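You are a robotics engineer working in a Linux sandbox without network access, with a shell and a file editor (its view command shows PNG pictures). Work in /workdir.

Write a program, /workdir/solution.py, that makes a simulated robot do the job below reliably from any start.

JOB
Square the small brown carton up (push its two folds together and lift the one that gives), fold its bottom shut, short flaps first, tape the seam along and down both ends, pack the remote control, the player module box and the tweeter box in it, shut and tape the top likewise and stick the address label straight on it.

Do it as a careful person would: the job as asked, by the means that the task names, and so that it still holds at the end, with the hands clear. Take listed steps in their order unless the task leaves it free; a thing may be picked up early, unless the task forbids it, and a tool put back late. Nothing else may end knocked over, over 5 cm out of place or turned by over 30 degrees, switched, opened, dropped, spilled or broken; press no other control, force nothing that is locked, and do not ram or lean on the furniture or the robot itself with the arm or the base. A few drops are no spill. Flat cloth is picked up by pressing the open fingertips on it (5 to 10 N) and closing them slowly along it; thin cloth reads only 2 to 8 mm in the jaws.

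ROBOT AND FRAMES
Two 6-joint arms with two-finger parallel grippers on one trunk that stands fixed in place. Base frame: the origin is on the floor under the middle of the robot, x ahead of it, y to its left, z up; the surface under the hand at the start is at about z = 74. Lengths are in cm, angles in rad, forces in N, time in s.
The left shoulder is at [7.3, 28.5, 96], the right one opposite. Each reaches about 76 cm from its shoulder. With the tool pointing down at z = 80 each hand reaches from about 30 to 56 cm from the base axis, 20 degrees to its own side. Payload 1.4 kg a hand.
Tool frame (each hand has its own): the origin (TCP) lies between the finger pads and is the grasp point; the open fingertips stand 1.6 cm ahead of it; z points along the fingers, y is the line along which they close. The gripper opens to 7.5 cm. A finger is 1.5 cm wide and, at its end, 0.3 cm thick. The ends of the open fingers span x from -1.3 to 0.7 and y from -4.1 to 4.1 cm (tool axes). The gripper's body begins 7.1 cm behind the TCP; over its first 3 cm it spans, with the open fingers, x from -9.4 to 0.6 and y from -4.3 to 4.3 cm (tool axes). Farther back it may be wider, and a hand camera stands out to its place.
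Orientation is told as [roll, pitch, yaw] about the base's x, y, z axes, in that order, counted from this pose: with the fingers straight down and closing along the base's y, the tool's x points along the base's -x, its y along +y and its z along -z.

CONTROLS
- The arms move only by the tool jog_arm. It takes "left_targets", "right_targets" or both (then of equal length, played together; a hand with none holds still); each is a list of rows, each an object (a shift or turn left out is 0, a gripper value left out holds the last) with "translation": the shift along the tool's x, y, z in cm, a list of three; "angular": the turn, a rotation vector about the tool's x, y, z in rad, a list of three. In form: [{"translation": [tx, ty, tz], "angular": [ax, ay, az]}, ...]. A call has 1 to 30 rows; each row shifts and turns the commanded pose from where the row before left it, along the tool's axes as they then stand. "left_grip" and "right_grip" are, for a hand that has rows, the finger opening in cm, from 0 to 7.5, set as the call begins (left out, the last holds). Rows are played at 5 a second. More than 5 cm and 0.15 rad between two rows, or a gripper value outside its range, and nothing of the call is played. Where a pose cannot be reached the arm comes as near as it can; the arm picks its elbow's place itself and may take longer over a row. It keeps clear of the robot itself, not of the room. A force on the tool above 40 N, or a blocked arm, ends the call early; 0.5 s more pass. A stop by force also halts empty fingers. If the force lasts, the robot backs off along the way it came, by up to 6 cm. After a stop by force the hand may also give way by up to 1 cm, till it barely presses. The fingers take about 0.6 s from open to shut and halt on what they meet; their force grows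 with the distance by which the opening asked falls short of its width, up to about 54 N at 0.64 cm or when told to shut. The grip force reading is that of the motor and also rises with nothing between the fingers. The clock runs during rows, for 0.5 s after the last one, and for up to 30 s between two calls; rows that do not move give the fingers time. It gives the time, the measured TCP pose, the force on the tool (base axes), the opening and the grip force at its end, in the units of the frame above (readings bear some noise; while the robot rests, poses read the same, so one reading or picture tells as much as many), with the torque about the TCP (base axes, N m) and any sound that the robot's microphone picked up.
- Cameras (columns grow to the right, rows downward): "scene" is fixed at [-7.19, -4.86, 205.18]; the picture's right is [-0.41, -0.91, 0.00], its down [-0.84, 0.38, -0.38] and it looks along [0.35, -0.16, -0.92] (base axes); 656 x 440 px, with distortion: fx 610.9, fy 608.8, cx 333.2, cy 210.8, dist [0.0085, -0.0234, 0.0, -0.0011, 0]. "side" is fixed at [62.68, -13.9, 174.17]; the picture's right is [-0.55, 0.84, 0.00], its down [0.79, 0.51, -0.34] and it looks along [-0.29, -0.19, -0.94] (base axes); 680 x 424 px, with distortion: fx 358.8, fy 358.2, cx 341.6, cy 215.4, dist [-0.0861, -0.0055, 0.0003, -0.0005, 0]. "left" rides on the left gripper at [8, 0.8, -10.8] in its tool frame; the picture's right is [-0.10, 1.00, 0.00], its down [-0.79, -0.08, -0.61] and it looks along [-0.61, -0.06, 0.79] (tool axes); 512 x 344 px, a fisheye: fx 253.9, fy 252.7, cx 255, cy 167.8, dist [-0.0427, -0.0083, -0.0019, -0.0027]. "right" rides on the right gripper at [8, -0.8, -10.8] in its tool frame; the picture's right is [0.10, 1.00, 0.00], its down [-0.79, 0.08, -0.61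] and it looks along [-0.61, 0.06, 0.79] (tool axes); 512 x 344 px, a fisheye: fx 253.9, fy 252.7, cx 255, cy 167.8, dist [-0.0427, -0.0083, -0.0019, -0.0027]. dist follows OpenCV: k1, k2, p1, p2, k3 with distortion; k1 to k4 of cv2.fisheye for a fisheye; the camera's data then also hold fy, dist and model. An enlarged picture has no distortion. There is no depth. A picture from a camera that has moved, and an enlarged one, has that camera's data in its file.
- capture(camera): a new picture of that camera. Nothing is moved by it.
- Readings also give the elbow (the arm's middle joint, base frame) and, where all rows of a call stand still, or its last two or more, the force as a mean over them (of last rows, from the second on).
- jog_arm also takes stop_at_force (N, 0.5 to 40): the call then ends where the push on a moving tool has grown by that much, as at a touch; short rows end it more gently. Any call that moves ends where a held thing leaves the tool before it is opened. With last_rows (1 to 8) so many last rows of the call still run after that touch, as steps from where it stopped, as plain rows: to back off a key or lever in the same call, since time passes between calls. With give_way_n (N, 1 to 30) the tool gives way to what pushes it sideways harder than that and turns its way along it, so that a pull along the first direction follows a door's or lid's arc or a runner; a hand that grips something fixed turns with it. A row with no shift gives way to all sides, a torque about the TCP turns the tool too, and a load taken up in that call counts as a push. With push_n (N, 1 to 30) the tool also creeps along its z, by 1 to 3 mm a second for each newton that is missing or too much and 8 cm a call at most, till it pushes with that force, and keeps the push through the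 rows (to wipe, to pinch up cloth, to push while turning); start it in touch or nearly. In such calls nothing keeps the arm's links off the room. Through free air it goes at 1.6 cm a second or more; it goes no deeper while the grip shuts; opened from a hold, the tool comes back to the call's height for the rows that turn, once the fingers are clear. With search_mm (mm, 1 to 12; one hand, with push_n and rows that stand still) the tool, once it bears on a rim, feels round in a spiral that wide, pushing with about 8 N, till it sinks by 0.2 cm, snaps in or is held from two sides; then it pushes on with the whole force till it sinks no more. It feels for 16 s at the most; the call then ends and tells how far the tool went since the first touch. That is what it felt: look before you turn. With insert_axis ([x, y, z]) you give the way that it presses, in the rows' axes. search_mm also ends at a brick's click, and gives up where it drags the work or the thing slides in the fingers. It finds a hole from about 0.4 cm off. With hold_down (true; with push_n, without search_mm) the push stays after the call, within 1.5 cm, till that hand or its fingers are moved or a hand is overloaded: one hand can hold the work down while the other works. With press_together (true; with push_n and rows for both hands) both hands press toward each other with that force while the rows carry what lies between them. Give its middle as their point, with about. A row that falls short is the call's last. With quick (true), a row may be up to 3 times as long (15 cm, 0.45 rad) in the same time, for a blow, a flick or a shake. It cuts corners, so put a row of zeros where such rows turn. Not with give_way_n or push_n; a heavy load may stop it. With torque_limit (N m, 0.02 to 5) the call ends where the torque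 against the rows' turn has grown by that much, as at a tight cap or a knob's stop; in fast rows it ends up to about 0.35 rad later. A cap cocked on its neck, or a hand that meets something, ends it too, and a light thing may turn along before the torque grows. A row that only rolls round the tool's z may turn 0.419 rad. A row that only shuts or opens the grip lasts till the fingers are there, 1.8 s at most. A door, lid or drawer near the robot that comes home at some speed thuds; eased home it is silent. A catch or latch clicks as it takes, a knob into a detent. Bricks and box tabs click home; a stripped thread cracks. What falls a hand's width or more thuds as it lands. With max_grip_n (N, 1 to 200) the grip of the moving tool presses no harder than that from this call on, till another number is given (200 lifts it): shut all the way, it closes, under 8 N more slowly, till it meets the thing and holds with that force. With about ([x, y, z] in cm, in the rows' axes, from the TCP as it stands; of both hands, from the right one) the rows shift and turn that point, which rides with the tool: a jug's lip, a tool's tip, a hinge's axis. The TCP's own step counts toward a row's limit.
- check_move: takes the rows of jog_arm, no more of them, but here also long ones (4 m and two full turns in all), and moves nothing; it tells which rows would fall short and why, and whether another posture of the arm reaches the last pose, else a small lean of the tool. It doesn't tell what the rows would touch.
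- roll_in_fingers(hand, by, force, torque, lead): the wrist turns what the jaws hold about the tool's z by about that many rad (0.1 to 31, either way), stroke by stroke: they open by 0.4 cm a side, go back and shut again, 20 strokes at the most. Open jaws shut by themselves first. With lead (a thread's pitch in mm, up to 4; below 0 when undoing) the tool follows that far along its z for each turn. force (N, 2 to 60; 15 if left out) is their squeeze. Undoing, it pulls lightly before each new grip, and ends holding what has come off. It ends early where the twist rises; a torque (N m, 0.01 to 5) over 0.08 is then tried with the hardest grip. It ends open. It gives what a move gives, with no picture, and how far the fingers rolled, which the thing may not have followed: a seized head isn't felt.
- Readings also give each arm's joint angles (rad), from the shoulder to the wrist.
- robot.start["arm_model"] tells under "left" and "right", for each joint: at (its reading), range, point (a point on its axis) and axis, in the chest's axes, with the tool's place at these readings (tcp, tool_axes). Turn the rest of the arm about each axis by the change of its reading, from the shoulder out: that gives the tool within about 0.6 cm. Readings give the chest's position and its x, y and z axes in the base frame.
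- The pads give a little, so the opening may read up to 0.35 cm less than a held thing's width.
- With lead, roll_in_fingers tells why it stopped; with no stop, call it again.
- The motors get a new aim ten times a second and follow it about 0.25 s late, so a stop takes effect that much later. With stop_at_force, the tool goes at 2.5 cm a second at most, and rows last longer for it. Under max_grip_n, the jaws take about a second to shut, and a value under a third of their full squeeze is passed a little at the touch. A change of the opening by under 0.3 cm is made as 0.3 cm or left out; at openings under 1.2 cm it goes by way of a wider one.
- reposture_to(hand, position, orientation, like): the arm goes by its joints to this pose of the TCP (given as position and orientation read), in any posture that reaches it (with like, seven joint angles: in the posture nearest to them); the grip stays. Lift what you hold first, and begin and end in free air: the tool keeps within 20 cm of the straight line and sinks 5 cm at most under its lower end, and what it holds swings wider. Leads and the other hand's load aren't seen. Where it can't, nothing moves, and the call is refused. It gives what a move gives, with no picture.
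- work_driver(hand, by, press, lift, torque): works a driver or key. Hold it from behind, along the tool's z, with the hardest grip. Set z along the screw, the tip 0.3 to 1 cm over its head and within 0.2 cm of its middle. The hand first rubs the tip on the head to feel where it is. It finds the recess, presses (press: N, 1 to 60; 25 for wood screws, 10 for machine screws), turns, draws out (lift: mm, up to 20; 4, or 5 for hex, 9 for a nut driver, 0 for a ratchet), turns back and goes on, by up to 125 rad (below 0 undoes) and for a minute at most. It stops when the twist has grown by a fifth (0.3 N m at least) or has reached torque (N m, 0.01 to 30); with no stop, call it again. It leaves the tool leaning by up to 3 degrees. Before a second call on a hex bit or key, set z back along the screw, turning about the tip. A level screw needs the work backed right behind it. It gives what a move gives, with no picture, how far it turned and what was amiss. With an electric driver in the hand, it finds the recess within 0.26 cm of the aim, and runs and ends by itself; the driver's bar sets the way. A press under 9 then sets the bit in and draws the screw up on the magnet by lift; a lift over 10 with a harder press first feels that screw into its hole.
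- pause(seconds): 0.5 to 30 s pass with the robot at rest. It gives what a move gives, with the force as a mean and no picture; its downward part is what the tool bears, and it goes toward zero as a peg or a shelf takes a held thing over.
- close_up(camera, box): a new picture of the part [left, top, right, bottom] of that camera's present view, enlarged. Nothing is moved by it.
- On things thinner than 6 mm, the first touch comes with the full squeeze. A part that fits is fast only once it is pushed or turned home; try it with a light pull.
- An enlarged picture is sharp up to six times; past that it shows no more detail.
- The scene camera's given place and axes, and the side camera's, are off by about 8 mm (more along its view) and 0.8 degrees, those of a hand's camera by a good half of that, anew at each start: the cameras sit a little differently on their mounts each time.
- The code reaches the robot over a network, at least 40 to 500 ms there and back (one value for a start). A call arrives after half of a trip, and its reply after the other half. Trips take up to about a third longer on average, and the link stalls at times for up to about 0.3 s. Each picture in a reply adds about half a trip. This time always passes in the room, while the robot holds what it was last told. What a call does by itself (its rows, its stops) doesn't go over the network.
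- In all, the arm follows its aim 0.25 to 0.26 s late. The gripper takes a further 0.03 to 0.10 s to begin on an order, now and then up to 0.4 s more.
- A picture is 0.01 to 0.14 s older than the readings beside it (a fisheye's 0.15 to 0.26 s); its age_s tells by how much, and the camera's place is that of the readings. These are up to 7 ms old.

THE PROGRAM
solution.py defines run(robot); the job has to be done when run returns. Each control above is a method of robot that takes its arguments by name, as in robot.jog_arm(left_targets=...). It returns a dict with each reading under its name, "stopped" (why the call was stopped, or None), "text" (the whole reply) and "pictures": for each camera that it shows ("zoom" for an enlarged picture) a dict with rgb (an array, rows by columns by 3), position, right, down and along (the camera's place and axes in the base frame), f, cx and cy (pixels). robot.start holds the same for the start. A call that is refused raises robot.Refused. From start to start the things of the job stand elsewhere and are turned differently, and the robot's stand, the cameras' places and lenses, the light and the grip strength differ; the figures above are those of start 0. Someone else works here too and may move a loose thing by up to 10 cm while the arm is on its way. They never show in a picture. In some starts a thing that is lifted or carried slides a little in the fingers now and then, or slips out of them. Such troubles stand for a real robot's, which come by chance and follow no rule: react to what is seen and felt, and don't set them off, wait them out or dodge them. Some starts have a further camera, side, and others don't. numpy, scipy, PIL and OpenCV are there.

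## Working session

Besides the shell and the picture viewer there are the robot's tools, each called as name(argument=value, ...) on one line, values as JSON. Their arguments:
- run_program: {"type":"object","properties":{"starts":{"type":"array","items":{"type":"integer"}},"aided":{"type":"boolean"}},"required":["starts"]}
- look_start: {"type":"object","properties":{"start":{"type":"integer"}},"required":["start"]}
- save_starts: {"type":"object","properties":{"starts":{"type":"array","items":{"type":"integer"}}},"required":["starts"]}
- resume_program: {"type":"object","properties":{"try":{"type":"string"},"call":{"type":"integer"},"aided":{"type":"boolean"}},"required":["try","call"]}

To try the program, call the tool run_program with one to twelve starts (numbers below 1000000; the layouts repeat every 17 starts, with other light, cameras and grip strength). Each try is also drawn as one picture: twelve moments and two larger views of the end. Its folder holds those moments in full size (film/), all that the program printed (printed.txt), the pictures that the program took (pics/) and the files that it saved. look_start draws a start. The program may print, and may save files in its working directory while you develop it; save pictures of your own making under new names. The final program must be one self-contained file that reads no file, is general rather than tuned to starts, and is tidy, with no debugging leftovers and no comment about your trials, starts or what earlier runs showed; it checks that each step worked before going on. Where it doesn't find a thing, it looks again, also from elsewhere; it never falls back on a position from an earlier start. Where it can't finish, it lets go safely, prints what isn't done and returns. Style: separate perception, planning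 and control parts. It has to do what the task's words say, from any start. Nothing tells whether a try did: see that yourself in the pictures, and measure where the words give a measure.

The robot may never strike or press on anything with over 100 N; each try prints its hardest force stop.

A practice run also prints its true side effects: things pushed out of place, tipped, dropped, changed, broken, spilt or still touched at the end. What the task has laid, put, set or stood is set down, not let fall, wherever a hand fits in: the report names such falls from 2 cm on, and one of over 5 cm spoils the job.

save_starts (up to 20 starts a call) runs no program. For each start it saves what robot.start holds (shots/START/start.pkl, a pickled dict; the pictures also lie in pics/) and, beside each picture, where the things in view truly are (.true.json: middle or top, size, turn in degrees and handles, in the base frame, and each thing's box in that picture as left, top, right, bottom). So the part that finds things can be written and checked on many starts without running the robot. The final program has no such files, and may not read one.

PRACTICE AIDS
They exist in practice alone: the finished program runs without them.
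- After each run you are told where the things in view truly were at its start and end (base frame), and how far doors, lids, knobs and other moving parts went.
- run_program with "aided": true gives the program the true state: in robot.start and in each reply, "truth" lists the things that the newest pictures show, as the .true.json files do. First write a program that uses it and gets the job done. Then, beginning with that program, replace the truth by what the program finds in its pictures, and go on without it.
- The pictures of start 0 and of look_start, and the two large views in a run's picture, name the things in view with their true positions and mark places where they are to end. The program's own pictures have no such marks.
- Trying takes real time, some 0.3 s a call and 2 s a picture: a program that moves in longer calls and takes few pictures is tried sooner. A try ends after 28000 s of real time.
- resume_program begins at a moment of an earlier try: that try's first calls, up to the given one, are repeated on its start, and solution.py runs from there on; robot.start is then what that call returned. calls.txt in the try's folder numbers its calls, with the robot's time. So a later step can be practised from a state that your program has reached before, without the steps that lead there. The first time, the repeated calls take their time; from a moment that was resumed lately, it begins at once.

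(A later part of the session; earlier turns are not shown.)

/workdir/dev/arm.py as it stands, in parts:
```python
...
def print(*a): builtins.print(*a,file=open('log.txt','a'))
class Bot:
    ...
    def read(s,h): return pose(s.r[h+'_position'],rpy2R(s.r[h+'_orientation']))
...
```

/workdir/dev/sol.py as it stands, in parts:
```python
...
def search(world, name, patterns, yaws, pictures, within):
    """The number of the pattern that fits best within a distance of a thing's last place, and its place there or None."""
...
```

View /workdir/tmp/a.png

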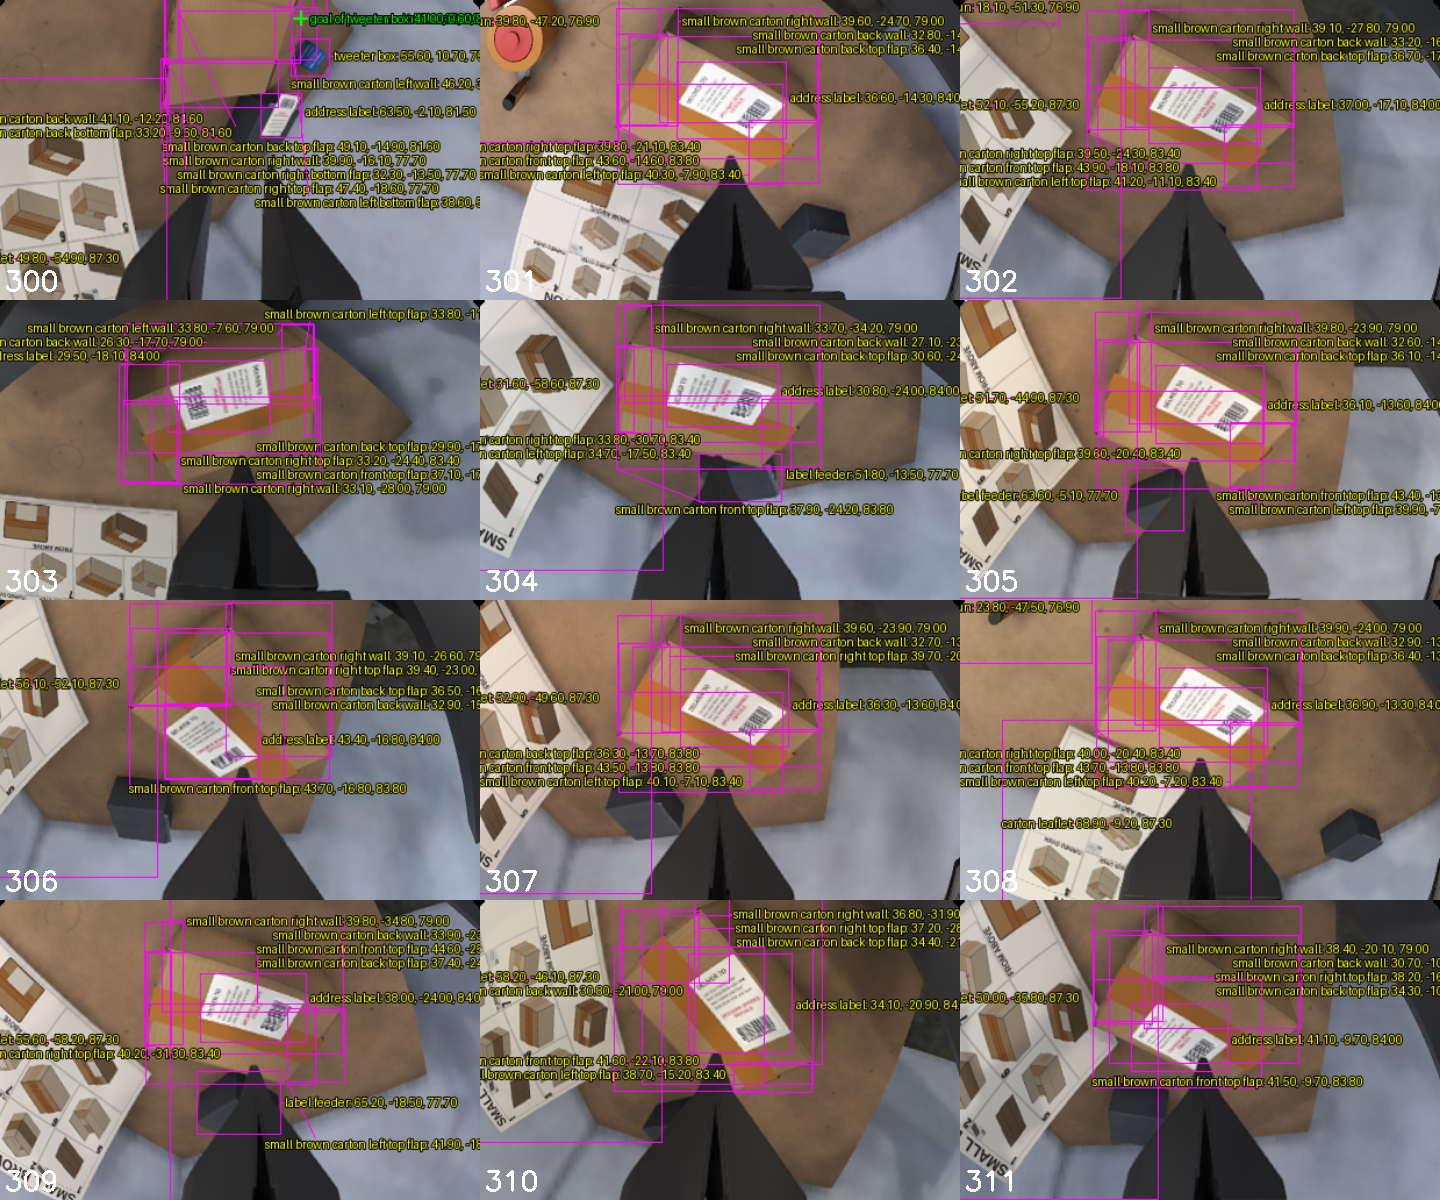

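```bash
cd /workdir && cat src/h_run.py && sed -n 1,175p src/g3_carton.py
```

```text
# =============================================================================
# The job: its steps in their order
# =============================================================================

def stand_clear(work):
    work.look_around(dict.fromkeys(HANDS, origin(work.world.carton.top)))


STEPS = (('find the things', survey),
         ('make room', make_room),
         ('square the carton up', square_up),
         ('stand it bottom up', stand_up),
         ('shut the bottom and tape it from one end', seal),
         ('turn it end for end', turn_about),
         ('tape the bottom from the other end', seal),
         ('stand it on its bottom', stand_up),
         *((f'pack the {name}', partial(pack, name=name)) for name in BERTHS),
         ('shut the top and tape it from one end', seal),
         ('turn it end for end', turn_about),
         ('tape the top from the other end', seal),
         ('stick the label on', stick_label),
         ('take the hands clear', stand_clear))
ATTEMPTS = 7


def persist(work, step):
    """Do a step; after trouble, let go and take it up again. Returns the last trouble if it cannot be done."""
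    work.immovable = set()
    for _ in range(ATTEMPTS):
        try:
            work.review()
            if work.outcomes:
                work.judge()
            step(work)
            return None
        except Trouble as trouble:
            last = trouble
        for _ in range(3):
            with suppress(Trouble):
                let_go(work)
                break
    return last


def run(robot):
    work = Work(robot)
    for number, (_, step) in enumerate(STEPS):
        if trouble := persist(work, step):
            print(f'Stopped because {trouble}. Not done: ' + '; '.join(what for what, _ in STEPS[number:]) + '.')
            return


# =============================================================================
# The job: squaring the carton up and turning it
# =============================================================================

FLAP_GRIP, CREASE_GRIP = 20, 30


def drag(work, stages):
    """Friction holds the hands back, so they go on by as much as they fall short."""
    work.play(stages, touch=.25, slide=.4)
    for hand in stages['slide']:
        displace(stages, hand, at(work.arms.miss(hand) * [-.8, -.8, 0]))
    work.arms.move({hand: aims[-1:] for hand, aims in stages['slide'].items()}, .4)
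    work.play(stages, leave=.6)


def make_room(work):
    """Choose where to work, move aside the goods that lie there, and slide the flat carton into reach."""
    world = work.world
    work.spot, work.bed = work_spot(work.calibration, world)
    goal = squaring_spot(work.calibration, world, work.spot)
    zone, moved = squaring_zone(world.carton, goal) + work_zone(work.spot), []
    room = work.room(squeezing(world.carton.placed(goal)), 'carton', *GOODS)
    for attempt in range(10):
        crowding = in_the_way(world, zone, moved)
        apart, turned = distance(world.carton.foot, goal)
        if crowding:
            moved.append(min(crowding, key=lambda name: norm(origin(world.places[name]) - SHOULDER[LEFT])))
            set_aside(work, moved[-1], zone)
            continue
        if apart < 2.5 and turned < .12 and (attempt > 6 or work.room(squeezing(world.carton), 'carton', *GOODS) > min(room - .6, .3)):
            return
        halfway = at(origin(blend(world.carton.foot, goal, .6))) @ attitude(world.carton.foot)
        stages = work.approach('carton', lambda carton: dragging(carton, goal), lambda carton: dragging(carton, halfway, [RIGHT]))
        work.review()
        if not in_the_way(world, zone, moved):
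            drag(work, stages)
            world.carton = world.carton.placed(goal if LEFT in stages['slide'] else halfway)
            work.look('carton')
    raise Trouble('the flat carton does not come to its place')


def square_up(work):
    world = work.world

    def sheared(shear):
        return replace(world.carton, shear=shear).placed(lower_wall(world.carton) @ shift(WIDTH / 2 * np.cos(shear)))

    for attempt in range(10):
        if abs(world.carton.shear - QUARTER) < .06:
            return
        if world.carton.shear < .3:
            if work.room(squeezing(world.carton), 'carton', *GOODS) < -1:
                make_room(work)
            stages = work.approach('carton', partial(squeezing, higher=(0, .12, -.12)[attempt % 3]))
            work.foresee(sheared(.5), sheared(FLAT))
            work.play(stages, lower=.25, pinch=.15, squeeze=.5)
            if attempt:
                work.play(stages, strain=.5)
            work.play(stages, lift=.25, leave=.4)
        else:
            stages = work.approach('carton', bending)
            work.foresee(sheared(1.5), sheared(1), world.carton)
            work.play(stages, lower=.5, push=.35, clear=.8, bend=.35)
            time.sleep(3)
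            work.play(stages, leave=.35)
        work.judge()
    raise Trouble('the carton does not stay square')


def pinch_flaps(work, force, *hands):
    if not .15 < work.arms.shut(force, *hands) < 1:
        raise Trouble('the jaws miss a flap')


def raise_up(work):
    """Turn the lying carton by a quarter onto the work spot."""
    bring(work, raising_spot(work.calibration, work.world, work.spot))
    stages = work.approach('carton', *(partial(raising, goal=work.spot, hand=hand) for hand in HANDS))
    hand, = stages['reach']
    work.foresee(work.world.carton.rolled().placed(work.spot), work.world.carton)
    work.play(stages, reach=.5)
    pinch_flaps(work, FLAP_GRIP, hand)
    work.play(stages, swing=.6)
    work.arms.grip({hand: 1.6})
    work.play(stages, settle=.3)
    work.arms.grip({hand: 4.5})
    work.play(stages, leave=.6)
    work.judge()


def lay_down(work):
    """Turn the upright carton by a quarter."""
    centre(work)
    stages = work.approach('carton', partial(tipping, goal=work.bed))
    lying = work.world.carton.rolled().placed(work.bed)
    work.foresee(lying, work.world.carton, lying.rolled().placed(work.bed @ shift(y=7)))
    work.play(stages, pinch=.3, swing=.5, lower=.3, leave=.4)
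    work.judge()


def stand_up(work):
    """Turn the carton by quarters, its near side going up, until it stands with an open mouth on top."""
    world = work.world
    for _ in range(6):
        if not world.carton.upright:
            raise_up(work)
        elif world.carton.flaps[NEAR] > NEARLY_SHUT:
            lay_down(work)
        else:
            return
    raise Trouble('the carton does not stand up')


def true_up(work):
    """Make the upright tube square again, since handling lets it spring back."""
    world = work.world
    for _ in range(3):
        if work.room(truing(world.carton, work.spot), 'carton') < 0:
            centre(work)
        stages = work.approach('carton', partial(truing, goal=work.spot))
        work.foresee(replace(world.carton, shear=QUARTER).placed(work.spot), world.carton)
        work.play(stages, lower=.6)
        pinch_flaps(work, FLAP_GRIP, *HANDS)
        work.play(stages, twist=.3)
        work.arms.grip(dict.fromkeys(HANDS, 3))
        work.play(stages, leave=.7)
        work.judge()
        if abs(world.carton.shear - QUARTER) < .07:
            return
    raise Trouble('the carton does not stand square')


def spread(work, flaps):
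    """Straighten two opposite flaps, if one leans into the mouth."""
    world = work.world
    for _ in range(3):
        if max(world.carton.flaps[flap] for flap in flaps) > .15:
            stages = work.approach('carton', partial(spreading, flaps=flaps), partial(spreading, flaps=flaps[::-1]))
            work.foresee(world.carton.folded(dict.fromkeys(flaps, 0)), world.carton)
            work.play(stages, lower=.4)
            work.arms.push(stages['bend'], 2.5)
            work.play(stages, leave=.5)
            world.carton = read_flaps(world, work.judge())


def slide(work, goal, *plans, enough=1.):
    stages, carton = work.approach('carton', *plans, enough=enough), work.world.carton
    work.foresee(*map(carton.placed, blend(carton.foot, goal, [1, .67, .33, 0])))
    work.play(stages, touch=.4, slide=.45, leave=.6)
    work.judge()


def bring(work, goal):
    """Slide the carton to a place, in as many strokes as it takes. Where its walls cannot be got at, it is dragged by its top."""
    for _ in range(4):
        carton = work.world.carton
        apart, turned = distance(carton.foot, goal)
        if apart < 2.5 and turned < .12:
            return
        way, room = swerving(carton, goal, work.world.obstacles('carton', *GOODS))
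        plans = [partial(sliding, goal=way[end], quarters=quarters, via=way[1:end:2]) for end in (11, 7, 5, 3)
                 for quarters in ((0, 1, -1) if carton.upright and turned > .5 else (0,))]
        if (carton.is_shut or not carton.upright) and all(work.room(plan(carton), 'carton', *GOODS) < -.8 for plan in plans):
            plans += [partial(dragging, goal=way[end], hands=hands) for hands in (HANDS, [RIGHT], [LEFT]) for end in (9, 5)]
        slide(work, goal, *plans, enough=min(room - 1, 1))


def centre(work):
    bring(work, work.spot)


def turn_about(work):
```

```bash
cd /workdir && cat dev/harness.py tmp/sol_auto.py dev/op.py; ls runs/081_start215 | head -30 | tr '\n' ' '
```

```text
"""dev wrapper: logging, truth, checkpoints"""
import sys,pickle,time,os,traceback,builtins; sys.dont_write_bytecode=True
import sol; from sol import *
np.set_printoptions(precision=1,suppress=True,linewidth=250)
D=np.radians; DEG=np.degrees
class G: sounds=''; tube_n=-99; n=0; truth={}; fresh={}; work=None; step=''; clock=0; keep=True; out=None; verbose=False
def log(*a):
    s=' '.join(f'{x:.2f}' if isinstance(x,(float,np.floating)) else str(x) for x in a)
    s=' '.join(s.replace('[ ','[').replace('[ ','[').replace(' ]',']').replace('. ',' ').replace('.]',']').split())
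    builtins.print(f'{G.n} {s}',file=G.out or open('log.txt','a'))
def walls():
    F=G.fresh
    if 'C right wall' in F and 'C left wall' in F: G.truth.update(F); G.tube_n=G.n
class Proxy:
    def __init__(s,robot): s.r=robot; s.start=robot.start; s.Refused=robot.Refused; s.note(robot.start)
    def __getstate__(s): return {'r':None}
    def note(s,r):
        G.clock=r.get('clock',G.clock)
        if r.get('truth'): G.fresh={t['name'].replace('small brown carton','C').strip():t for t in r.get('truth',[])}; G.truth.update({k:t for k,t in G.fresh.items() if k not in('C right wall','C left wall')}); walls()
    def call(s,name,k):
        G.n+=1; r=getattr(s.r,name)(**k); s.note(r)
        extra=[l.split('(the readings')[0].replace('the arm would meet','meets').replace('stopped in row','stop') for l in r.get('text','').splitlines() if l.strip() and not l.startswith(('clock','left_','right_','chest','left joints','right joints','truth','truly','head pan','stops so far'))]
        extra=[l for l in extra if 'stops so far' not in l]
        if len(extra)==1 and extra[0].startswith('heard') and set(extra[0][7:].split(', '))<={'rip','snap'}: G.sounds+=''.join(w[0] for w in extra[0][7:].split(', '))+'.'; extra=[]
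        if extra and name not in('capture','close_up'): log('TEXT',' / '.join(extra).replace(' hand out of reach, approached as far as the arm can','').replace('; the commanded pose is now the measured one','')[:130])
        if name=='jog_arm':
            a=G.work.arms; pickle.dump((G.n,G.step,dict(a.commands),dict(a.aims),{k:v for k,v in r.items() if k not in('pictures','text','truth')},list(a.loads),[h for h in HANDS if h+'_targets' in k]),open('hist.pkl','ab')); pickle.dump((G.n,G.fresh),open('truth.pkl','ab'))
        return r
    def jog_arm(s,**k): return s.call('jog_arm',k)
    def capture(s,**k): return s.call('capture',k)
    def close_up(s,**k): return s.call('close_up',k)
    def check_move(s,**k): return s.call('check_move',k)
_pic=Eyes._picture
def _picture(self,camera,data):
    p=_pic(self,camera,data); p.n=G.n
    if G.keep:
        d=dict(data); d['rgb']=cv2.imencode('.png',data['rgb'])[1]
        pickle.dump(dict(n=G.n,step=G.step,camera=camera,data=d,readings={k:v for k,v in self.arms.readings.items() if k not in('pictures','text','truth')},loads=dict(p.loads),bent=p.joints,truth=dict(G.truth),fresh=list(G.fresh)),open('obs.pkl','ab'))
    return p
Eyes._picture=_picture
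TN={'tape gun':('red tape gun',0,2),'label':('address label',90,1),'remote control':('remote control',90,1),'player module box':('player module box',0,1),'tweeter box':('tweeter box',0,.5)}
def angles():
    nm=lambda k:''.join('K' if w=='back' else w[0].upper() if i==0 else w[0] for i,w in enumerate(k.split()[1:3]))
    return ' '.join(f"{nm(k)}{t['now']:.0f}" for k,t in sorted(G.fresh.items()) if 'now' in t and k.startswith('C ') and abs(t['now'])>2.5 and abs(t['now']-90)>1.5 and 'back wall' not in k and 'left wall' not in k and not('wall' in k and abs(t['now']-91)<2))
def tube(T=None):
    T=T or G.truth; c=lambda k:np.array(T['C '+k]['centre'])
    u=unit(c('right wall')-c('left wall')); w=-unit(np.array(T['C right wall']['axis'])); n=unit(np.cross(u,w)); P=at((c('right wall')+c('left wall'))/2); P[:3,:3]=np.column_stack([np.cross(w,n),w,n]); return P
def safe(default):
    def deco(f):
        def g(*a,**k):
            try: return f(*a,**k)
            except Exception as e: log('DEVERR',f.__name__,repr(e)[:60]); return default
        return g
    return deco
@safe(np.zeros(3))
def off(world,name,place=None):
    P=world.place(name) if place is None else place
    if name=='carton' and G.n-G.tube_n<4: T=tube(); c,a,per=origin(T),heading(T),1
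    elif name in TN and TN[name][0] in G.truth: t=G.truth[TN[name][0]]; c,a,per=np.array(t['centre']),D(t['yaw']+TN[name][1]),TN[name][2]
    else: return np.zeros(3)
    return np.r_[(origin(P)-c)[:2],DEG(wrap(heading(P)-a,per*np.pi))]
_rec=sol.recognise; _fc=sol.find_carton
def _recognise(world,name,pictures,cal,within=0):
    old=world.places.get(name); lost=name in world.lost; ok=_rec(world,name,pictures,cal,within)
    if name!='carton':
        e=off(world,name) if ok else None; moved=ok and old is not None and distance(old,world.places[name])[0]>2.5; rev=sys._getframe(2).f_code.co_name=='review'
        if (not ok and within and not rev) or (ok and (norm(e[:2])>(1.5 if rev else .8) or abs(e[2])>(12 if rev else 5) or G.verbose or moved or lost)): log('see',name[:5],'r'*rev+'L'*lost+'*'*(within>99)+(f' moved{distance(old,world.places[name])[0]:.0f}' if moved else '')+(f' rest{rest_of(name,world.places[name])}' if ok and lost else ''),e)
    return ok
def _find_carton(world,states,pictures,cal,anywhere=False):
    c,e=_fc(world,states,pictures,cal,anywhere); o=off(world,'carton',c.foot)
    if G.keep: pickle.dump((G.n,G.step,[getattr(p,'n',0) for p in pictures],states[0],anywhere,world,cal,c,e.support,o),open('fits.pkl','ab'))
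    if G.judging is not None: G.judging.append(round(float(e.support),2))
    elif e.support<.43 or norm(o[:2])>.7 or abs(o[2])>2.5 or G.verbose: log('fit','*'*bool(anywhere),''.join(p.camera[:2] for p in pictures),e.support,o,f'sh{DEG(c.shear):.0f}',*([DEG(c.flaps[:4]).round()] if max(c.flaps[:4])>.1 else []))
    return c,e
sol.recognise=_recognise; sol.find_carton=_find_carton
@safe(None)
def report(name,hands=HANDS):
    a=G.work.arms; R=attitude(G.work.world.carton.foot)
    if G.tube_n==G.n: T=tube(); s=[origin(T)-TABLE_Z*Z,f'y{DEG(heading(T)):.0f} r{DEG(np.arctan2(-T[2,1],T[2,2])):.0f}']
    else: s=[]
    log(name,*s,angles(),*[x for h in hands for x in (h[0],rotate(inverse(R),apply(a.pose(h),TIP)-apply(a.aims[h].pose,TIP)))])
class Stage(dict): pass
_chosen=sol.chosen; _move=Arms.move
def chosen_(ways,numbers):
    out={}
    for name,st in _chosen(ways,numbers).items():
        out[name]=st
        for aims in st.values():
            for a in aims: a.name=name
    return out
def displace_(stages,hand,motion):
    if norm(origin(motion@stages['ready'][hand][0].pose)-origin(stages['ready'][hand][0].pose))>.9: log('displace',origin(motion@stages['ready'][hand][0].pose)-origin(stages['ready'][hand][0].pose),DEG(heading(motion)))
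    for name,ways in stages.items():
        ways[hand]=[replace(a,pose=motion@a.pose) for a in ways[hand]]
        for a in ways[hand]: a.name=name
sol.displace=displace_
def move_(self,ways,*a,**k):
    name=getattr(next(iter(ways.values()))[-1],'name','') if 'grips' not in k else 'grip'
    n=max(map(len,ways.values()))
    if G.pushing: name='push%.1f'%norm(list(ways.values())[-1][-1].wrench[:3])
    if n>1 and G.step+'.'+name in G.split:
        for i in range(n-1): _move(self,{h:w[min(i,len(w)-1):][:1] for h,w in ways.items()},*a,**k); report(' .',ways)
        ways={h:w[-1:] for h,w in ways.items()}
    try: return _move(self,ways,*a,**k)
    finally:
        if name and (name in G.show or 'all' in G.show or G.step in G.show): report(name,ways)
        if getattr(G,'abort',0) and not getattr(G,'dry',0) and G.tube_n==G.n and G.step.startswith('seal') and name in('press','fold','roll','climb','ease','finish'):
            o=off(G.work.world,'carton')
            if norm(o[:2])>5 or abs(o[2])>20: raise RuntimeError('dev abort')
        if name and (name in G.snap or G.step+'.'+name in G.snap): G.work.watch('carton')
sol.chosen=chosen_; Arms.move=move_; G.show=G.snap=G.split=()
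_push=Arms.push
def push_(self,ways,force):
    G.pushing=True
    try: return _push(self,ways,force)
    finally: G.pushing=False
Arms.push=push_; G.pushing=False
def mark(name):
    w=G.work; r=w.arms.readings; w.arms.readings={k:v for k,v in r.items() if k!='pictures'}
    pickle.dump((G.n,w,G.truth),open(f'state_{name}.pkl','wb')); log(f'== {name} t={G.clock:.0f} cpu={time.process_time():.0f}')
def begin(robot,frm=None):
    p=Proxy(robot)
    if frm:
        G.n,w,t=pickle.load(open(f'/workdir/runs/{frm[0]}/state_{frm[1]}.pkl','rb')); G.truth={**t,**G.truth}; w.arms.robot=w.eyes.robot=p
        w.calibration.__dict__.setdefault('surveyed',w.calibration.errors); w.__dict__.setdefault('gun_home',w.world.places[GUN]); w.__dict__.setdefault('outcomes',[]); w.world.__dict__.setdefault('lost',set()); w.__dict__.setdefault('gun_stand',w.world.places[GUN]); w.__dict__.setdefault('immovable',set()); w.__dict__.setdefault('bed',None if w.spot is None else w.spot@shift(y=3))
        if getattr(G,'dry',0): robot.T=dict(w.arms.commands); robot.r.update(w.arms.readings); robot.r.pop('truth',0); robot.r['text']=''
    else: w=Work(p)
    G.work=w; G.robot=p; return w
NAMES='survey room square up1 seal1 about1 seal2 up2 pack1 pack2 pack3 seal3 about2 seal4 label clear'.split()
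def steps(a='survey',b='clear'): return [(n,f) for n,(_,f) in list(zip(NAMES,sol.STEPS))[NAMES.index(a):NAMES.index(b)+1]]
def where(e): return ' '.join(f'{f.name}:{f.lineno}' for f in [f for f in traceback.extract_tb(e.__traceback__) if 'harness' not in f.filename][-6:])
def go(robot,steps,frm=None):
    try:
        w=begin(robot,frm)
        for name,f in steps:
            G.step=name; mark(name)
            if name=='survey': f=sol.survey
            def g(w):
                try: f(w)
                except Trouble as e:
                    log('TROUBLE',str(e)[:18 if 'stopped' in str(e) else 60],where(e).split(' play')[0]); G.troubles+=1
                    if G.troubles>G.patience: raise RuntimeError('dev patience')
                    raise
            if persist(w,g): raise RuntimeError('gave up')
            if not getattr(G,'dry',0) and name not in('survey','room','clear','gun') and (G.sounds or 'done' in G.show): report('done '+G.sounds,()); G.sounds=''
        mark('end')
    except Exception as e:
        log('FAIL',type(e).__name__,str(e)[:150],where(e))
        mark('fail')
G.troubles=0; G.patience=3
_fh=sol.fit_held
def _fit_held(name,held,p,cal):
    r=_fh(name,held,p,cal); d=r@inverse(held); t=G.fresh.get(TN[name][0])
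    e=origin(G.work.arms.pose(p.camera)@r@(GUN_LYING if name==GUN else shift(z=GOODS[name][0][2]/2)))-t['centre'] if t else np.zeros(3)
    if G.keep: pickle.dump((G.n,name,held,cal,r),open('held.pkl','ab'))
    if 'held' in G.show or norm(origin(d))>.7 or norm(rotation_vector(d))>.07 or norm(e)>.9: log('held',name[:4],origin(d)[::2],DEG(rotation_vector(d))[1].round(),e)
    return r
sol.fit_held=_fit_held
_shut0=Arms.shut
def shut_(self,force,*o):
    r=_shut0(self,force,*o)
    if 'width' in G.show: log('width',*[self.opening(h) for h in o],*[self.readings.get(h+'_grip_force') for h in o])
    return r
Arms.shut=shut_
G.judging=None; _judge=Work.judge
def judge_(self):
    G.judging=j=[]; k=len(self.outcomes) or 1
    try: return _judge(self)
    finally:
        G.judging=None; e=off(self.world,'carton')
        if j and (len(j)>1 or max(j)<.47 or norm(e[:2])>.7 or abs(e[2])>2.5 or 'judge' in G.show): log('judge',*j,e)
Work.judge=judge_
from data import true_carton
np.set_printoptions(precision=1,suppress=True,linewidth=250)
_rf=sol.read_flaps
def rf_(world,pictures):
    c=_rf(world,pictures)
    t=safe(c)(true_carton)(G.fresh,c.yaw) if G.n-G.tube_n<1 else c
    if 'flaps' in G.show or max(abs(np.minimum(c.flaps[:4],1.57)-np.minimum(t.flaps[:4],1.57)))>.25 or max(abs(np.subtract(c.flaps,world.carton.flaps)))>.25: log('flaps',DEG(c.flaps[:4]).round(),'true',DEG(t.flaps[:4]).round())
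    return c
sol.read_flaps=rf_
def spy(name):
    f=getattr(sol,name)
    def g(*a):
        r=f(*a); pickle.dump((G.n,name,[x for x in a[:-1]],[p.n for p in a[-1]],[p.pose for p in a[-1]],G.work.calibration,r),open('checks.pkl','ab'))
        if name in G.show: log(name,r)
        return r
    setattr(sol,name,g)
spy('shows_tape'); spy('shows_packed')
_bp=sol.best_place; _choose=sol.choose
def choose_(cal,ways,o,others=None):
    r=_choose(cal,ways,o,others); G.room=r[1]; return r
sol.choose=choose_; _goto=Work.go_to
def goto_(self,ways,numbers,busy=False):
    r=_choose(self.calibration,ways,self.world.obstacles(G.thing),self.arms.balls(OTHER[next(iter(ways))]) if busy else None)[1]
    if r<G.tight: log('tight',G.step,G.thing[:5],list(next(iter(ways.values())).stages)[-2],r,explain(self,ways,G.thing,busy))
    return _goto(self,ways,numbers,busy)
Work.go_to=goto_; G.tight=.4; _appr=Work.approach
def appr_(self,name,*a,**k): G.thing=name; return _appr(self,name,*a,**k)
Work.approach=appr_; _sid=sol.siding
def sid_(cal,w,name,*a):
    t=time.process_time(); h,g=_sid(cal,w,name,*a); log('siding',name[:4],h[0],origin(w.places[name])[:2].round(),origin(g)[:2].round(),'%.0fs'%(time.process_time()-t)); return h,g
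sol.siding=sid_
def auto(robot,last='clear'):
    """from the start, or from the checkpoint that matches robot.start"""
    import glob,re
    t=robot.start.get('clock',0)
    if t<1: return go(robot,steps('survey',last))
    for f in sorted(glob.glob('/workdir/runs/*/log.txt'))[::-1][:150]:
        for n,name,tt in re.findall(r'^(\d+) == (\w+) t=(\d+)',open(f).read(),re.M):
            if abs(t-int(tt))<6 and name in NAMES:
                run=f.split('/')[-2]; r=pickle.load(open(f'/workdir/runs/{run}/state_{name}.pkl','rb'))[1].arms.readings
                if all(norm(np.subtract(r[h+'_position'],robot.start[h+'_position']))<.5 for h in HANDS): return go(robot,steps(name,last),frm=(run,name))
    log('FAIL no checkpoint',t)
def explain(w,ways,thing,busy=True):
    o=w.world.obstacles(thing); others=w.arms.balls(OTHER[next(iter(ways))]) if busy and len(ways)==1 else None
    n,room=_choose(w.calibration,ways,o,others); out=[]
    for h,k in n.items():
        W=ways[h]; arm=w.calibration.arm(h); q,r=arm.solve(W.poses[k]); B=arm.balls(q,W.opening,W.load,(1+FLEX)*deflection(h,q,W.wrenches[k]))
        names=[s for s,a in W.stages.items() for _ in a]
        for what,g in (('reach',r[:,None]),('self',clearances(B,Boxes(),None,W.slack)),('obst',clearances(B,o,None,W.slack)),('avoid',clearances(B,Boxes(),None,W.slack,W.avoid)),('other',clearances(B,Boxes(),others,W.slack))):
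            if g.min()<room+.05: i,j=peak(-g); out.append(f'{h[0]}:{what}:{names[i]}{i}@{j}'+(f'/{ball_gaps(others,B[i,j:j+1]).argmin()}:{ball_gaps(others,B[i,j:j+1]).min():.1f}' if what=='other' else '')); break
    return ' '.join(out) or 'pair/swept'
_fcar=sol.fit_carried
def fcar_(world,name,exp,pictures,cal):
    r=_fcar(world,name,exp,pictures,cal); t=G.fresh.get(TN[name][0]); I=inverse(world.carton.foot)
    a=rotate(I,origin(r)-origin(exp))[1]; b=rotate(I,t['centre']-origin(exp@GUN_LYING))[1] if t else 0
    if max(abs(a),abs(b))>.6: log('lineup',a,'true',b)
    return r
sol.fit_carried=fcar_
import sys; sys.path.insert(0,'/workdir/dev')
from harness import *
G.abort=False; G.patience=6; G.tight=.3
def run(robot): auto(robot)
"""op.py run: call numbers of each run of stage names per step"""
import sys; sys.path.insert(0,'/workdir/dev')
from data import *
last=None; s=''
for n,step,cmd,aims,r,loads,hs in stream(f'/workdir/runs/{sys.argv[1]}/hist.pkl'):
    if step not in sys.argv[2:]: continue
    nm=getattr(aims[hs[0]],'name','')+':'+''.join(h[0] for h in hs)
    if nm!=last and nm[0]!=':': s+=f' {n}{nm}'
    last=nm
print(s)
calls.txt checks.pkl film.png fits.pkl held.pkl hist.pkl log.txt printed.txt solution.py state_about2.pkl state_clear.pkl state_end.pkl state_label.pkl state_room.pkl state_seal3.pkl state_seal4.pkl state_survey.pkl truth.pkl 
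```

```bash
cd /workdir && cat src/f_work.py
```

```text
# =============================================================================
# The job: seeing, planning and moving put together
# =============================================================================

class Work:
    def __init__(self, robot):
        self.calibration = Calibration()
        self.arms = Arms(robot, self.calibration)
        self.eyes = Eyes(robot, self.arms, self.calibration)
        self.world = World()
        self.spot = self.bed = self.gun_home = self.gun_stand = self.label_hold = None
        self.outcomes, self.immovable = [], set()

    def choose(self, ways, *without):
        """The numbers of the best ways, and their room. A single hand also keeps clear of the other one."""
        others = None if len(ways) == 2 else self.arms.balls(OTHER[next(iter(ways))])
        return choose(self.calibration, ways, self.world.obstacles(*without), others)

    def room(self, ways, *without):
        return choose(self.calibration, ways, self.world.obstacles(*without))[1]

    def plan(self, ways):
        """The stages of the best ways to work on the carton."""
        return chosen(ways, self.choose(ways, 'carton')[0])

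    def approach(self, name, *plans, busy=False, enough=1.):
        """Take the hands to where the first plan with enough room begins, and see that the thing is still there.

        Returns the plan's stages. A hand that has no part in it makes way, unless it is busy.
        """
        def made(plan):
            return plan(self.world.carton if name == 'carton' else self.world.places[name])

        for _ in range(5):
            rated = []
            for plan in plans:
                ways = made(plan)
                rated.append((*(self.choose(ways, name) if busy else choose(self.calibration, ways, self.world.obstacles(name))), plan))
                if rated[-1][1] > enough:
                    break
            numbers, room, plan = max(rated, key=lambda rating: rating[1])
            ways, before = made(plan), self.world.place(name)
            if room < .5 and not busy and not self.arms.loads and make_way(self, name, ways):
                continue
            if room < -1.5:
                raise Trouble(f'the hands have no room at the {name}')
            self.go_to(ways, numbers, busy)
            self.look(name, stay=busy)
            apart, turned = distance(before, self.world.place(name))
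            if apart < 2.5 and turned < .25:
                stages = chosen(made(plan), numbers)
                if apart + 10 * turned > .7:
                    self.arms.move(stages['ready'])
                return stages
        raise Trouble(f'the {name} does not stay in its place')

    def go_to(self, ways, numbers, busy=False):
        """Take the hands to the first poses of these ways."""
        goals = {hand: ways[hand].poses[number, 0] for hand, number in numbers.items()}
        grips = {hand: ways[hand].opening for hand in ways if hand not in self.arms.loads}
        if len(ways) == 1 and not busy:
            (hand, number), = numbers.items()
            arm = self.calibration.arm(hand)
            joints, swept = arm.solve(ways[hand].poses[number])[0], np.tile(np.pad(ways[hand].swept[::7], [(0, 0), (0, 1)]), 2)
            for coming in (joints[:1], np.linspace(self.arms.joints(hand), joints[0], 6)):
                needed = np.vstack([*arm.balls(np.vstack([coming, joints]), WIDE_OPEN), swept])
                if ball_gaps(self.arms.balls(OTHER[hand]), needed).min() < 6 + len(coming):
                    goals[OTHER[hand]] = self.view(OTHER[hand], origin(goals[hand]), 38, others=needed + [0, 0, 0, 4 + len(coming)] * 2)
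                if self.routes(goals, grips):
                    break
        self.travel(goals, grips)

    def play(self, stages, **paces):
        for name, pace in paces.items():
            self.arms.move(stages[name], pace)

    def release(self, hand, place, opening):
        """Open the jaws, and note where their load is left."""
        name = self.arms.loads.pop(hand).name
        self.world.held.discard(name)
        self.world.places[name] = place
        self.arms.aims[hand] = Aim(self.arms.aims[hand].pose)
        self.arms.grip({hand: opening})

    def regard(self, hand):
        """See how its load now lies in a hand."""
        load = self.arms.loads[hand]
        load.pose = fit_held(load.name, load.pose, *self.eyes.take(hand), self.calibration)
        return load

    def routes(self, goals, grips):
        """Clear routes of the hands to poses: one move for both if they can go together, else one for each, or none."""
        arms, obstacles = self.arms, self.world.obstacles()
        openings = {hand: max(arms.opening(hand), grips.get(hand, 0)) for hand in HANDS}

        def balls(hand, joints):
            return self.calibration.arm(hand).balls(joints, openings[hand], arms.load_balls(hand))

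        def routed(hand, others):
            arm = self.calibration.arm(hand)
            goal = np.clip(arm.solve(goals[hand])[0], JOINT_LOW, JOINT_HIGH)
            return route(arm, arms.joints(hand), goal, openings[hand], arms.load_balls(hand), obstacles, balls(OTHER[hand], others))

        for first in goals:
            second = OTHER[first]
            routes = {first: routed(first, arms.joints(second))}
            if routes[first] is not None and second in goals:
                routes[second] = routed(second, routes[first][-1])
            if any(way is None for way in routes.values()):
                continue
            if second in goals:
                together = in_step(routes)
                gaps = ball_gaps(*(balls(hand, np.linspace(way[:-1], way[1:], 20)) for hand, way in together.items())).min(-1)
                if gaps.min() > min(3, gaps[0, 0] - .3, gaps[-1, -1] - .3):
                    return [{hand: way[1:] for hand, way in together.items()}]
                if ball_gaps(balls(first, routes[first][-1]), balls(second, routes[second][0])).min() < min(2, gaps[-1, -1] - .3):
                    continue
            return [{hand: way[1:]} for hand, way in routes.items()]
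        return []

    def travel(self, goals, grips=None):
        """Take the hands through free air to poses."""
        grips = grips or {}
        moves = self.routes(goals, grips)
        if not moves:
            raise Trouble('there is no clear way for the hands')
        for ways in moves:
            self.arms.follow(ways, .55 if self.arms.loads.keys() & ways else 1., {hand: grips[hand] for hand in grips.keys() & ways})

    def view(self, hand, target, far, liking=lambda joints: 0, others=None):
        """A pose from which the hand's camera sees a point, or if need be a nearer one, clear of other balls or else of the other arm."""
        poses = viewing(target, far * np.array([.9, 1.05, 1.2, 1.5, 2]), span(.6, 1.5, .15),
                        bearing(hand, target) + span(-1.4, 1.4, .35), span(-1, 1, .5))
        joints = self.calibration.arm(hand).solve(poses)[0]
        eyes, screens = apply(poses, Calibration.LENS), self.world.obstacles('carton') + TRUNK
        hidden = np.mean([screens.hide(target + vec(aside, 0, 8), eyes) for aside in (-5, 0, 5)], 0)
        remote = np.maximum(norm(eyes - target) / far - 1.2, 0)
        ways = Ways(WIDE_OPEN, liking(joints) - stride(joints, self.arms.joints(hand)) / 80 - 6 * hidden - 12 * remote,
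                    load=self.arms.load_balls(hand), slack=np.full(HAND_BALLS, -2.), look=[poses])
        others = self.arms.balls(OTHER[hand]) if others is None else others
        numbers, room = choose(self.calibration, {hand: ways}, self.world.obstacles(), others)
        beyond = (target - SHOULDER[hand] - 35 * X) * [1, 1, 0]
        if room < -.5 and norm(beyond) > 30:
            return self.view(hand, target - 15 * unit(beyond), far, liking, others)
        return poses[numbers[hand]]

    def look_around(self, targets=None, far=38):
        """Pictures from all cameras, with those of the hands on a point each, by default on either side of the table."""
        targets = targets or {LEFT: apply(self.world.table, vec(20, 22)), RIGHT: apply(self.world.table, vec(88, 22))}
        left, arm = self.view(LEFT, targets[LEFT], far, others=np.array([[30, -50, 105, 22.] * 2])), self.calibration.arm(LEFT)
        right = self.view(RIGHT, targets[RIGHT], far, others=arm.balls(arm.solve(left)[0], WIDE_OPEN))
        self.travel({LEFT: left, RIGHT: right})
        return self.eyes.take(*HANDS, *self.eyes.fixed)

    def peer(self, target, direction):
        """Pictures of a point, with the right hand's camera in this direction from it."""
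        def liking(joints):
            return 15 * unit(apply(tool_pose(RIGHT, joints), Calibration.LENS) - target) @ unit(direction)

        self.travel({RIGHT: self.view(RIGHT, target, 30, liking)})
        return self.eyes.watch(target, 25)

    def watch(self, name):
        middle = origin(self.world.carton.middle if name == 'carton' else self.world.places[name])
        return self.eyes.watch(middle, 25 if name == 'carton' else 20)

    def sight(self, name, pictures, within=NEARBY):
        return recognise(self.world, name, pictures, self.calibration, within)

    def glance(self, name, within=NEARBY):
        return self.sight(name, self.watch(name), within)

    def review(self):
        """See whether any of the loose things has been moved."""
        pictures = self.eyes.take(*self.eyes.fixed)
        for name in (GUN, *GOODS):
            if name in self.world.places.keys() - self.world.held:
                self.sight(name, pictures)

    def look(self, name, stay=False):
        """See where a thing is now. Unless the hands have to stay, they look from elsewhere if need be."""
        if self.glance(name) or stay:
            return
        pictures = self.look_around(dict.fromkeys(HANDS, origin(self.world.place(name))), 32)
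        if not self.sight(name, pictures):
            self.world.lost |= {name} & {GUN, *GOODS}
            self.seek(name, pictures)

    def seek(self, name, pictures):
        """Find a thing anywhere on the table, in these pictures or in further ones from other places."""
        tries = [{hand: apply(self.world.table, vec(52 + SIDE[hand] * aside, deep)) for hand in HANDS}
                 for aside, deep in ((25, 30), (10, 18), (40, 12))]
        further = (self.look_around(targets, 32) for targets in tries)
        if not self.sight(name, pictures, ANYWHERE) and not any(self.sight(name, views, ANYWHERE) for views in further):
            raise Trouble(f'the {name} is nowhere to be seen')

    def foresee(self, *outcomes):
        """Note the states in which the next moves may leave the carton, the intended one first."""
        self.outcomes = outcomes

    def judge(self):
        """See which of the foreseen states the carton is in, and return the pictures that show it."""
        world, outcomes = self.world, self.outcomes or [self.world.carton]
        world.carton, target = outcomes[0], origin(outcomes[0].middle)
        pictures = self.eyes.watch(target, 25)
        for attempt in range(3):
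            if attempt == 2:
                pictures = self.look_around(dict.fromkeys(HANDS, target))
            carton, estimate = find_carton(world, outcomes, pictures, self.calibration, (0, NEARBY + 4, ANYWHERE)[attempt])
            if estimate.support > .45 - .05 * attempt:
                world.carton, self.calibration.errors, self.outcomes = carton, estimate.errors, []
                return pictures
        raise Trouble('the carton is not as expected')

    def expect(self, angles):
        """See where the carton is, now that these flaps are folded, and return the pictures that show it."""
        world = self.world
        world.carton, pictures = world.carton.folded(angles), self.watch('carton')
        if not recognise(world, 'carton', pictures, self.calibration):
            raise Trouble('the carton is not as expected')
        return pictures

    def check_flaps(self, angles):
        """See that the carton is in its place, with these flaps folded about so far, and return the angles that show."""
        world, pictures = self.world, self.expect(angles)
        seen = read_flaps(world, pictures)
        if any(seen.flaps[flap] < min(angle, QUARTER) - .3 for flap, angle in angles.items()):
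            world.carton = seen
            raise Trouble('a flap does not fold')
        return seen.flaps
```

```bash
cd /workdir && grep -n "^def " src/d2_plans.py src/d3_places.py src/g2_things.py | awk -F: '{printf "%s:%s %s | ", substr($1,5,2),$2,$3}' | sed 's/def //g; s/([^|]*|/ |/g'; echo; python3 - <<'EOF'
import re
def show(f,*names):
    s=open('/workdir/src/'+f).read()
    for n in names:
        m=re.search(r'^def %s\(.*?(?=^def |^class |\Z)'%n,s,re.S|re.M); print(m.group(0).rstrip()+'\n')
show('d2_plans.py','squeezing','bending','sliding','dragging')
show('d3_places.py','squaring_spot','squaring_zone')
show('g2_things.py','make_way','let_go')
EOF
cat > dev/show.py <<'EOF'
import re,sys,glob
s=''.join(open(f).read() for f in sorted(glob.glob('/workdir/src/*.py')))
for n in sys.argv[1:]:
    m=re.search(r'^(def|class) %s\b.*?(?=^def |^class |^# ===|\Z)'%n,s,re.S|re.M) or re.search(r'^    def %s\(.*?(?=^    def |^def |^class |\Z)'%n,s,re.S|re.M); print(m.group(0).rstrip()+'\n')
EOF
```

```text
d2:7 raised | d2:11 passing | d2:16 dragging | d2:30 lower_wall | d2:35 squeezing | d2:62 bending | d2:89 clasp | d2:94 turning_over | d2:101 flap_grip | d2:106 raising | d2:129 truing | d2:140 tipping | d2:164 swerving | d2:181 sliding | d2:200 on_flap | d2:208 spreading | d2:228 tucking | d2:245 holding | d2:262 creasing | d2:281 far_postures | d2:289 creasing_far | d2:300 closing_far | d2:325 pressing | d2:344 gun_grip | d2:349 taping | d2:374 taking_gun | d2:381 laying | d2:388 shifting_gun | d2:398 righted | d2:403 righting | d2:421 goods_grip | d2:426 taking | d2:431 packing_grip | d2:436 grasping | d2:441 carrying | d2:453 stowing | d2:472 label_grip | d2:477 peeling | d2:487 label_seat | d2:492 dab | d2:498 labelling | d2:509 smoothing | d2:519 backing_off | d3:14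 best_place | d3:31 work_zone | d3:36 squaring_zone | d3:43 footprint | d3:54 reaches_into | d3:58 in_the_way | d3:63 work_spot | d3:94 squaring_spot | d3:114 raising_spot | d3:129 turning_stroke | d3:151 siding | d3:177 packing_spot | d3:194 gun_stand | d3:208 righting_place | d3:229 label_hold | g2:10 load_of | g2:19 pick_up | g2:58 has_slid | g2:63 put_down | g2:71 set_aside | g2:78 make_way | g2:92 let_go | 
def squeezing(carton, higher=0.):
    """The fingertips push the two folds together, and the right one lifts its fold as it gives.

    A push opens the tube only between its two layers. So each hand leans outward and
    stands on the table with one finger, which puts the other one's edge at that height.
    """
    frame, lean, yaw = lower_wall(carton), .62, span(-1, 1, .2)
    ways = {}
    for hand, side in SIDE.items():
        def fold(angle):
            return vec(side * LENGTH / 2, 0, CARD) + (side > 0) * WIDTH * vec(np.cos(angle), 0, np.sin(angle))

        def aim(angle, force=0., down=0., off=vec()):
            pose = frame @ tip_at(fold(angle) + off * [side, 1, 1], posture(QUARTER + yaw, 0, side * lean), edge)
            return pushing(pose, rotate(frame, -side * force * vec(np.cos(.41 * angle), 0, np.sin(.41 * angle)) - down * Z), edge)

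        opening = max((fold(FLAT)[2] + higher) / np.sin(lean) - 2 * TIP_HALF[1], 0)
        edge, rest = TIP + side * (opening / 2 + TIP_HALF[1]) * Y, 2. * (side < 0)
        ways[hand] = Ways(opening, -2 * yaw ** 2, ready=[aim(FLAT, off=vec(2, 0, 4))],
                          lower=[aim(FLAT, off=1.6 * X), aim(FLAT, down=4, off=1.6 * X)],
                          pinch=[aim(FLAT, 3, 4), aim(FLAT, 10, 4), aim(.17, 10, rest)],
                          squeeze=[aim(.17, 17, rest)], strain=[aim(.17, 25, rest)],
                          lift=[aim(*step, rest) for step in ((.22, 17), (.34, 15), (.52, 12), (.78, 8), (1.05, 5), (1.35, 4))],
                          leave=[aim(1.2), aim(.55), aim(.5, off=vec(2, 0, 2))])
    return ways

def bending(carton):
    """The right jaws straddle the upper right corner and bend the tube past square, by as much as it springs back.

    The left fingers keep it from sliding until the pressure from above does.
    """
    frame = lower_wall(carton)
    tilt, lean = grid(span(-.3, .6, .1), [-.1, 0, .1])
    opening = 4.5

    def corner(angle, force=vec(), off=vec()):
        point = vec(10 + 11.8 * np.cos(angle) + .5 * np.sin(angle), 0, .3 + 11.8 * np.sin(angle) - .3 * np.cos(angle))
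        postures = posture(QUARTER, tilt, lean + np.arcsin(2.2 * np.sin(max(angle, QUARTER)) / opening))
        return pushing(frame @ tip_at(point + off, postures, TIP - opening / 2 * Y), rotate(frame, force))

    def stop(off=vec(), force=vec()):
        return pushing(frame @ tip_at(vec(-10.4, 0, .4) + off, posture(QUARTER, tilt, lean - .6)), rotate(frame, force))

    start, liking = carton.shear, -abs(tilt - .1) - 8 * abs(lean)
    held, away = stop(force=vec(2, 0, -1)), stop(vec(-8, 0, 13))
    return {LEFT: Ways(0, liking, ready=[stop(vec(-2, 0, 3))], lower=[stop(vec(-1.2))], push=[held] * 4,
                       clear=[stop(vec(-2.5, 0, 1.5)), away], bend=[away] * 2, leave=[away] * 3),
            RIGHT: Ways(opening, liking, ready=[corner(start, off=vec(3.5, 0, 4))], lower=[corner(start, off=vec(2.5, 0, .5))],
                        push=[corner(angle, -2 * X, .7 * Z) for angle in np.linspace(start + .1, 1.71, 4)],
                        clear=[corner(1.75, vec(-2, 0, -6))] * 2, bend=[corner(angle, vec(-1, 0, -5)) for angle in (2.05, 2.42)],
                        leave=[corner(2.05), corner(1.55), corner(1.5, off=vec(2, 0, 4))])}

def sliding(carton, goal, quarters, via=None):
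    """Between two fingertips, on the walls so many quarter turns from its ends, the carton is slid and turned."""
    feet = blend(carton.foot, goal, span(0, 1, 1 / 6)) if via is None else np.array([carton.foot, *via, goal])
    reach = (WIDTH if quarters % 2 else LENGTH) / 2 + CARD
    frames = feet @ shift(z=carton.height + 1) @ turn(Z, quarters * QUARTER)
    swept = passing(carton.boxes().rim_points(.12), carton.foot, feet[1:])
    tilt, lean, swivel = grid(span(-.8, .8, .27), [.25, .5], span(-1.6, 1.6, .4))
    ways = {}
    for hand, side in SIDE.items():
        on, off = clasp(side, reach, tilt, lean, swivel), clasp(side, reach + 2.2, tilt, lean, swivel)
        fingers = place_balls(frames[0] @ on, np.vstack([FINGER_BALLS[3:], GRIPPER_BALLS]))
        crowded = np.maximum(.8 + fingers[..., 3] - carton.boxes().gap(fingers[..., :3]), 0).max(1)
        ways[hand] = Ways(0, 2 * lean - abs(tilt) - .4 * abs(swivel) - 5 * crowded, swept=swept,
                          ready=[frames[0] @ off], touch=[frames[0] @ on],
                          slide=[pushing(frame @ on, rotate(frame, -4.5 * side * X)) for frame in frames],
                          leave=[frames[-1] @ on, frames[-1] @ off])
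    return ways

def dragging(carton, goal, hands=HANDS):
    """A fingertip of each hand presses on the carton and slides it. One alone cannot turn it."""
    feet, top = blend(carton.foot, goal, [0, .33, .67, 1]), carton.height + (LID if carton.upright else carton.height) - .2
    along, across, tilt, lean = grid([0, 5, 9, 13], [-8, 0, 8], span(0, .75, .25), [0, .35])
    liking = -abs(along - 10 * (len(hands) - 1)) / 6 - abs(across) / 14 - tilt - lean
    ways, size = {}, 1 if carton.shear < .3 else .5
    for hand in hands:
        postures = posture(bearing(hand, origin(goal)), tilt, SIDE[hand] * lean)
        poses = [touch(apply(foot, vec(SIDE[hand] * size * along, size * across, top)), Z, postures) for foot in feet]
        ways[hand] = Ways(0, liking, ready=[raised(poses[0], 6)], touch=[poses[0]],
                          slide=[pushing(pose, -6 * Z) for pose in poses], leave=[poses[-1], raised(poses[-1], 5)])
    return ways

def squaring_spot(calibration, world, spot):
    """Where the flat carton is to lie so that both its folds are in reach; if possible, to be raised from there."""
    carton = world.carton

    def plans(choice):
        near, goal = choice
        tube = replace(carton, shear=QUARTER).placed(goal @ shift(-WIDTH / 2))
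        yield squeezing(carton.placed(goal))
        yield [raising(tube, spot, hand) for hand in HANDS] if near else sliding(tube, tube.foot @ shift(5), 0)
        yield bending(replace(carton, shear=.6).placed(goal @ shift(-1.2)))

    along, across, yaw = grid(span(-14, 14, 2), span(-6, 8, 1), np.radians(span(-40, 15, 5)))
    goals, obstacles = spot @ turn(Z, yaw) @ shift(along, across), world.obstacles('carton', *GOODS)
    rims = np.array([passing(carton.boxes().rim_points(), carton.foot, blend(carton.foot, goal, [1, .67, .33])) for goal in goals])
    fits = (world.inset(rims).min(1) > -3) & (obstacles.gap(rims).min(1) > 1)
    likings = -.04 * np.hypot(along - 7, across) - 1.2 * abs(yaw)
    likings = likings[fits] - [.3 * len(in_the_way(world, squaring_zone(carton, goal) + work_zone(spot))) for goal in goals[fits]]
    return best_place(calibration, list(product((True, False), goals[fits])), np.r_[likings, likings - 3], plans, obstacles, most=1500)[1]

def squaring_zone(carton, goal):
    zone = standing(goal, vec(44, 10, 20))
    for foot in blend(carton.foot, goal, [.33, .67, 1]):
        zone += standing(foot, vec(35, 24.5, 20))
    return zone

def make_way(work, name, ways):
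    """Set aside the one of the goods that most hinders these ways to work on a thing. Tells whether any did."""
    world = work.world
    numbers, free = choose(work.calibration, ways, world.obstacles(name, *GOODS))
    rooms = {other: work.room(ways, name, *GOODS.keys() - {other}) for other in world.goods() if other not in {name, *work.immovable}}
    if not rooms or min(rooms.values()) > min(free - .5, .5):
        return False
    hindrance, before = min(rooms, key=rooms.get), work.immovable
    work.immovable = before | {name, hindrance}
    set_aside(work, hindrance, footprint(work.calibration, ways, numbers) + work_zone(work.spot))
    work.immovable = before
    return True

def let_go(work):
    """Draw the hands back from whatever they touch, and put back what they still hold. A label has to stay in the hand."""
    arms = work.arms
    for hand in HANDS:
        pose = arms.pose(hand)
        if hand in arms.loads and not arms.holds(hand):
            work.world.lost |= {arms.loads[hand].name} - {'label'}
            work.release(hand, on_table(*planar(pose @ arms.loads[hand].pose)), 2.5)
        arms.move({hand: [pose]}, .5)
        if hand not in arms.loads and .1 < arms.opening(hand) < 1:
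            arms.grip({hand: 2.5})
    for hand in HANDS:
        work.play(work.plan(backing_off(hand, arms.pose(hand), arms.opening(hand))), leave=.5)
        arms.trim(hand)
    for hand, load in list(arms.loads.items()):
        if load.name != 'label':
            put_down(work, hand, work.world.places[load.name])
```

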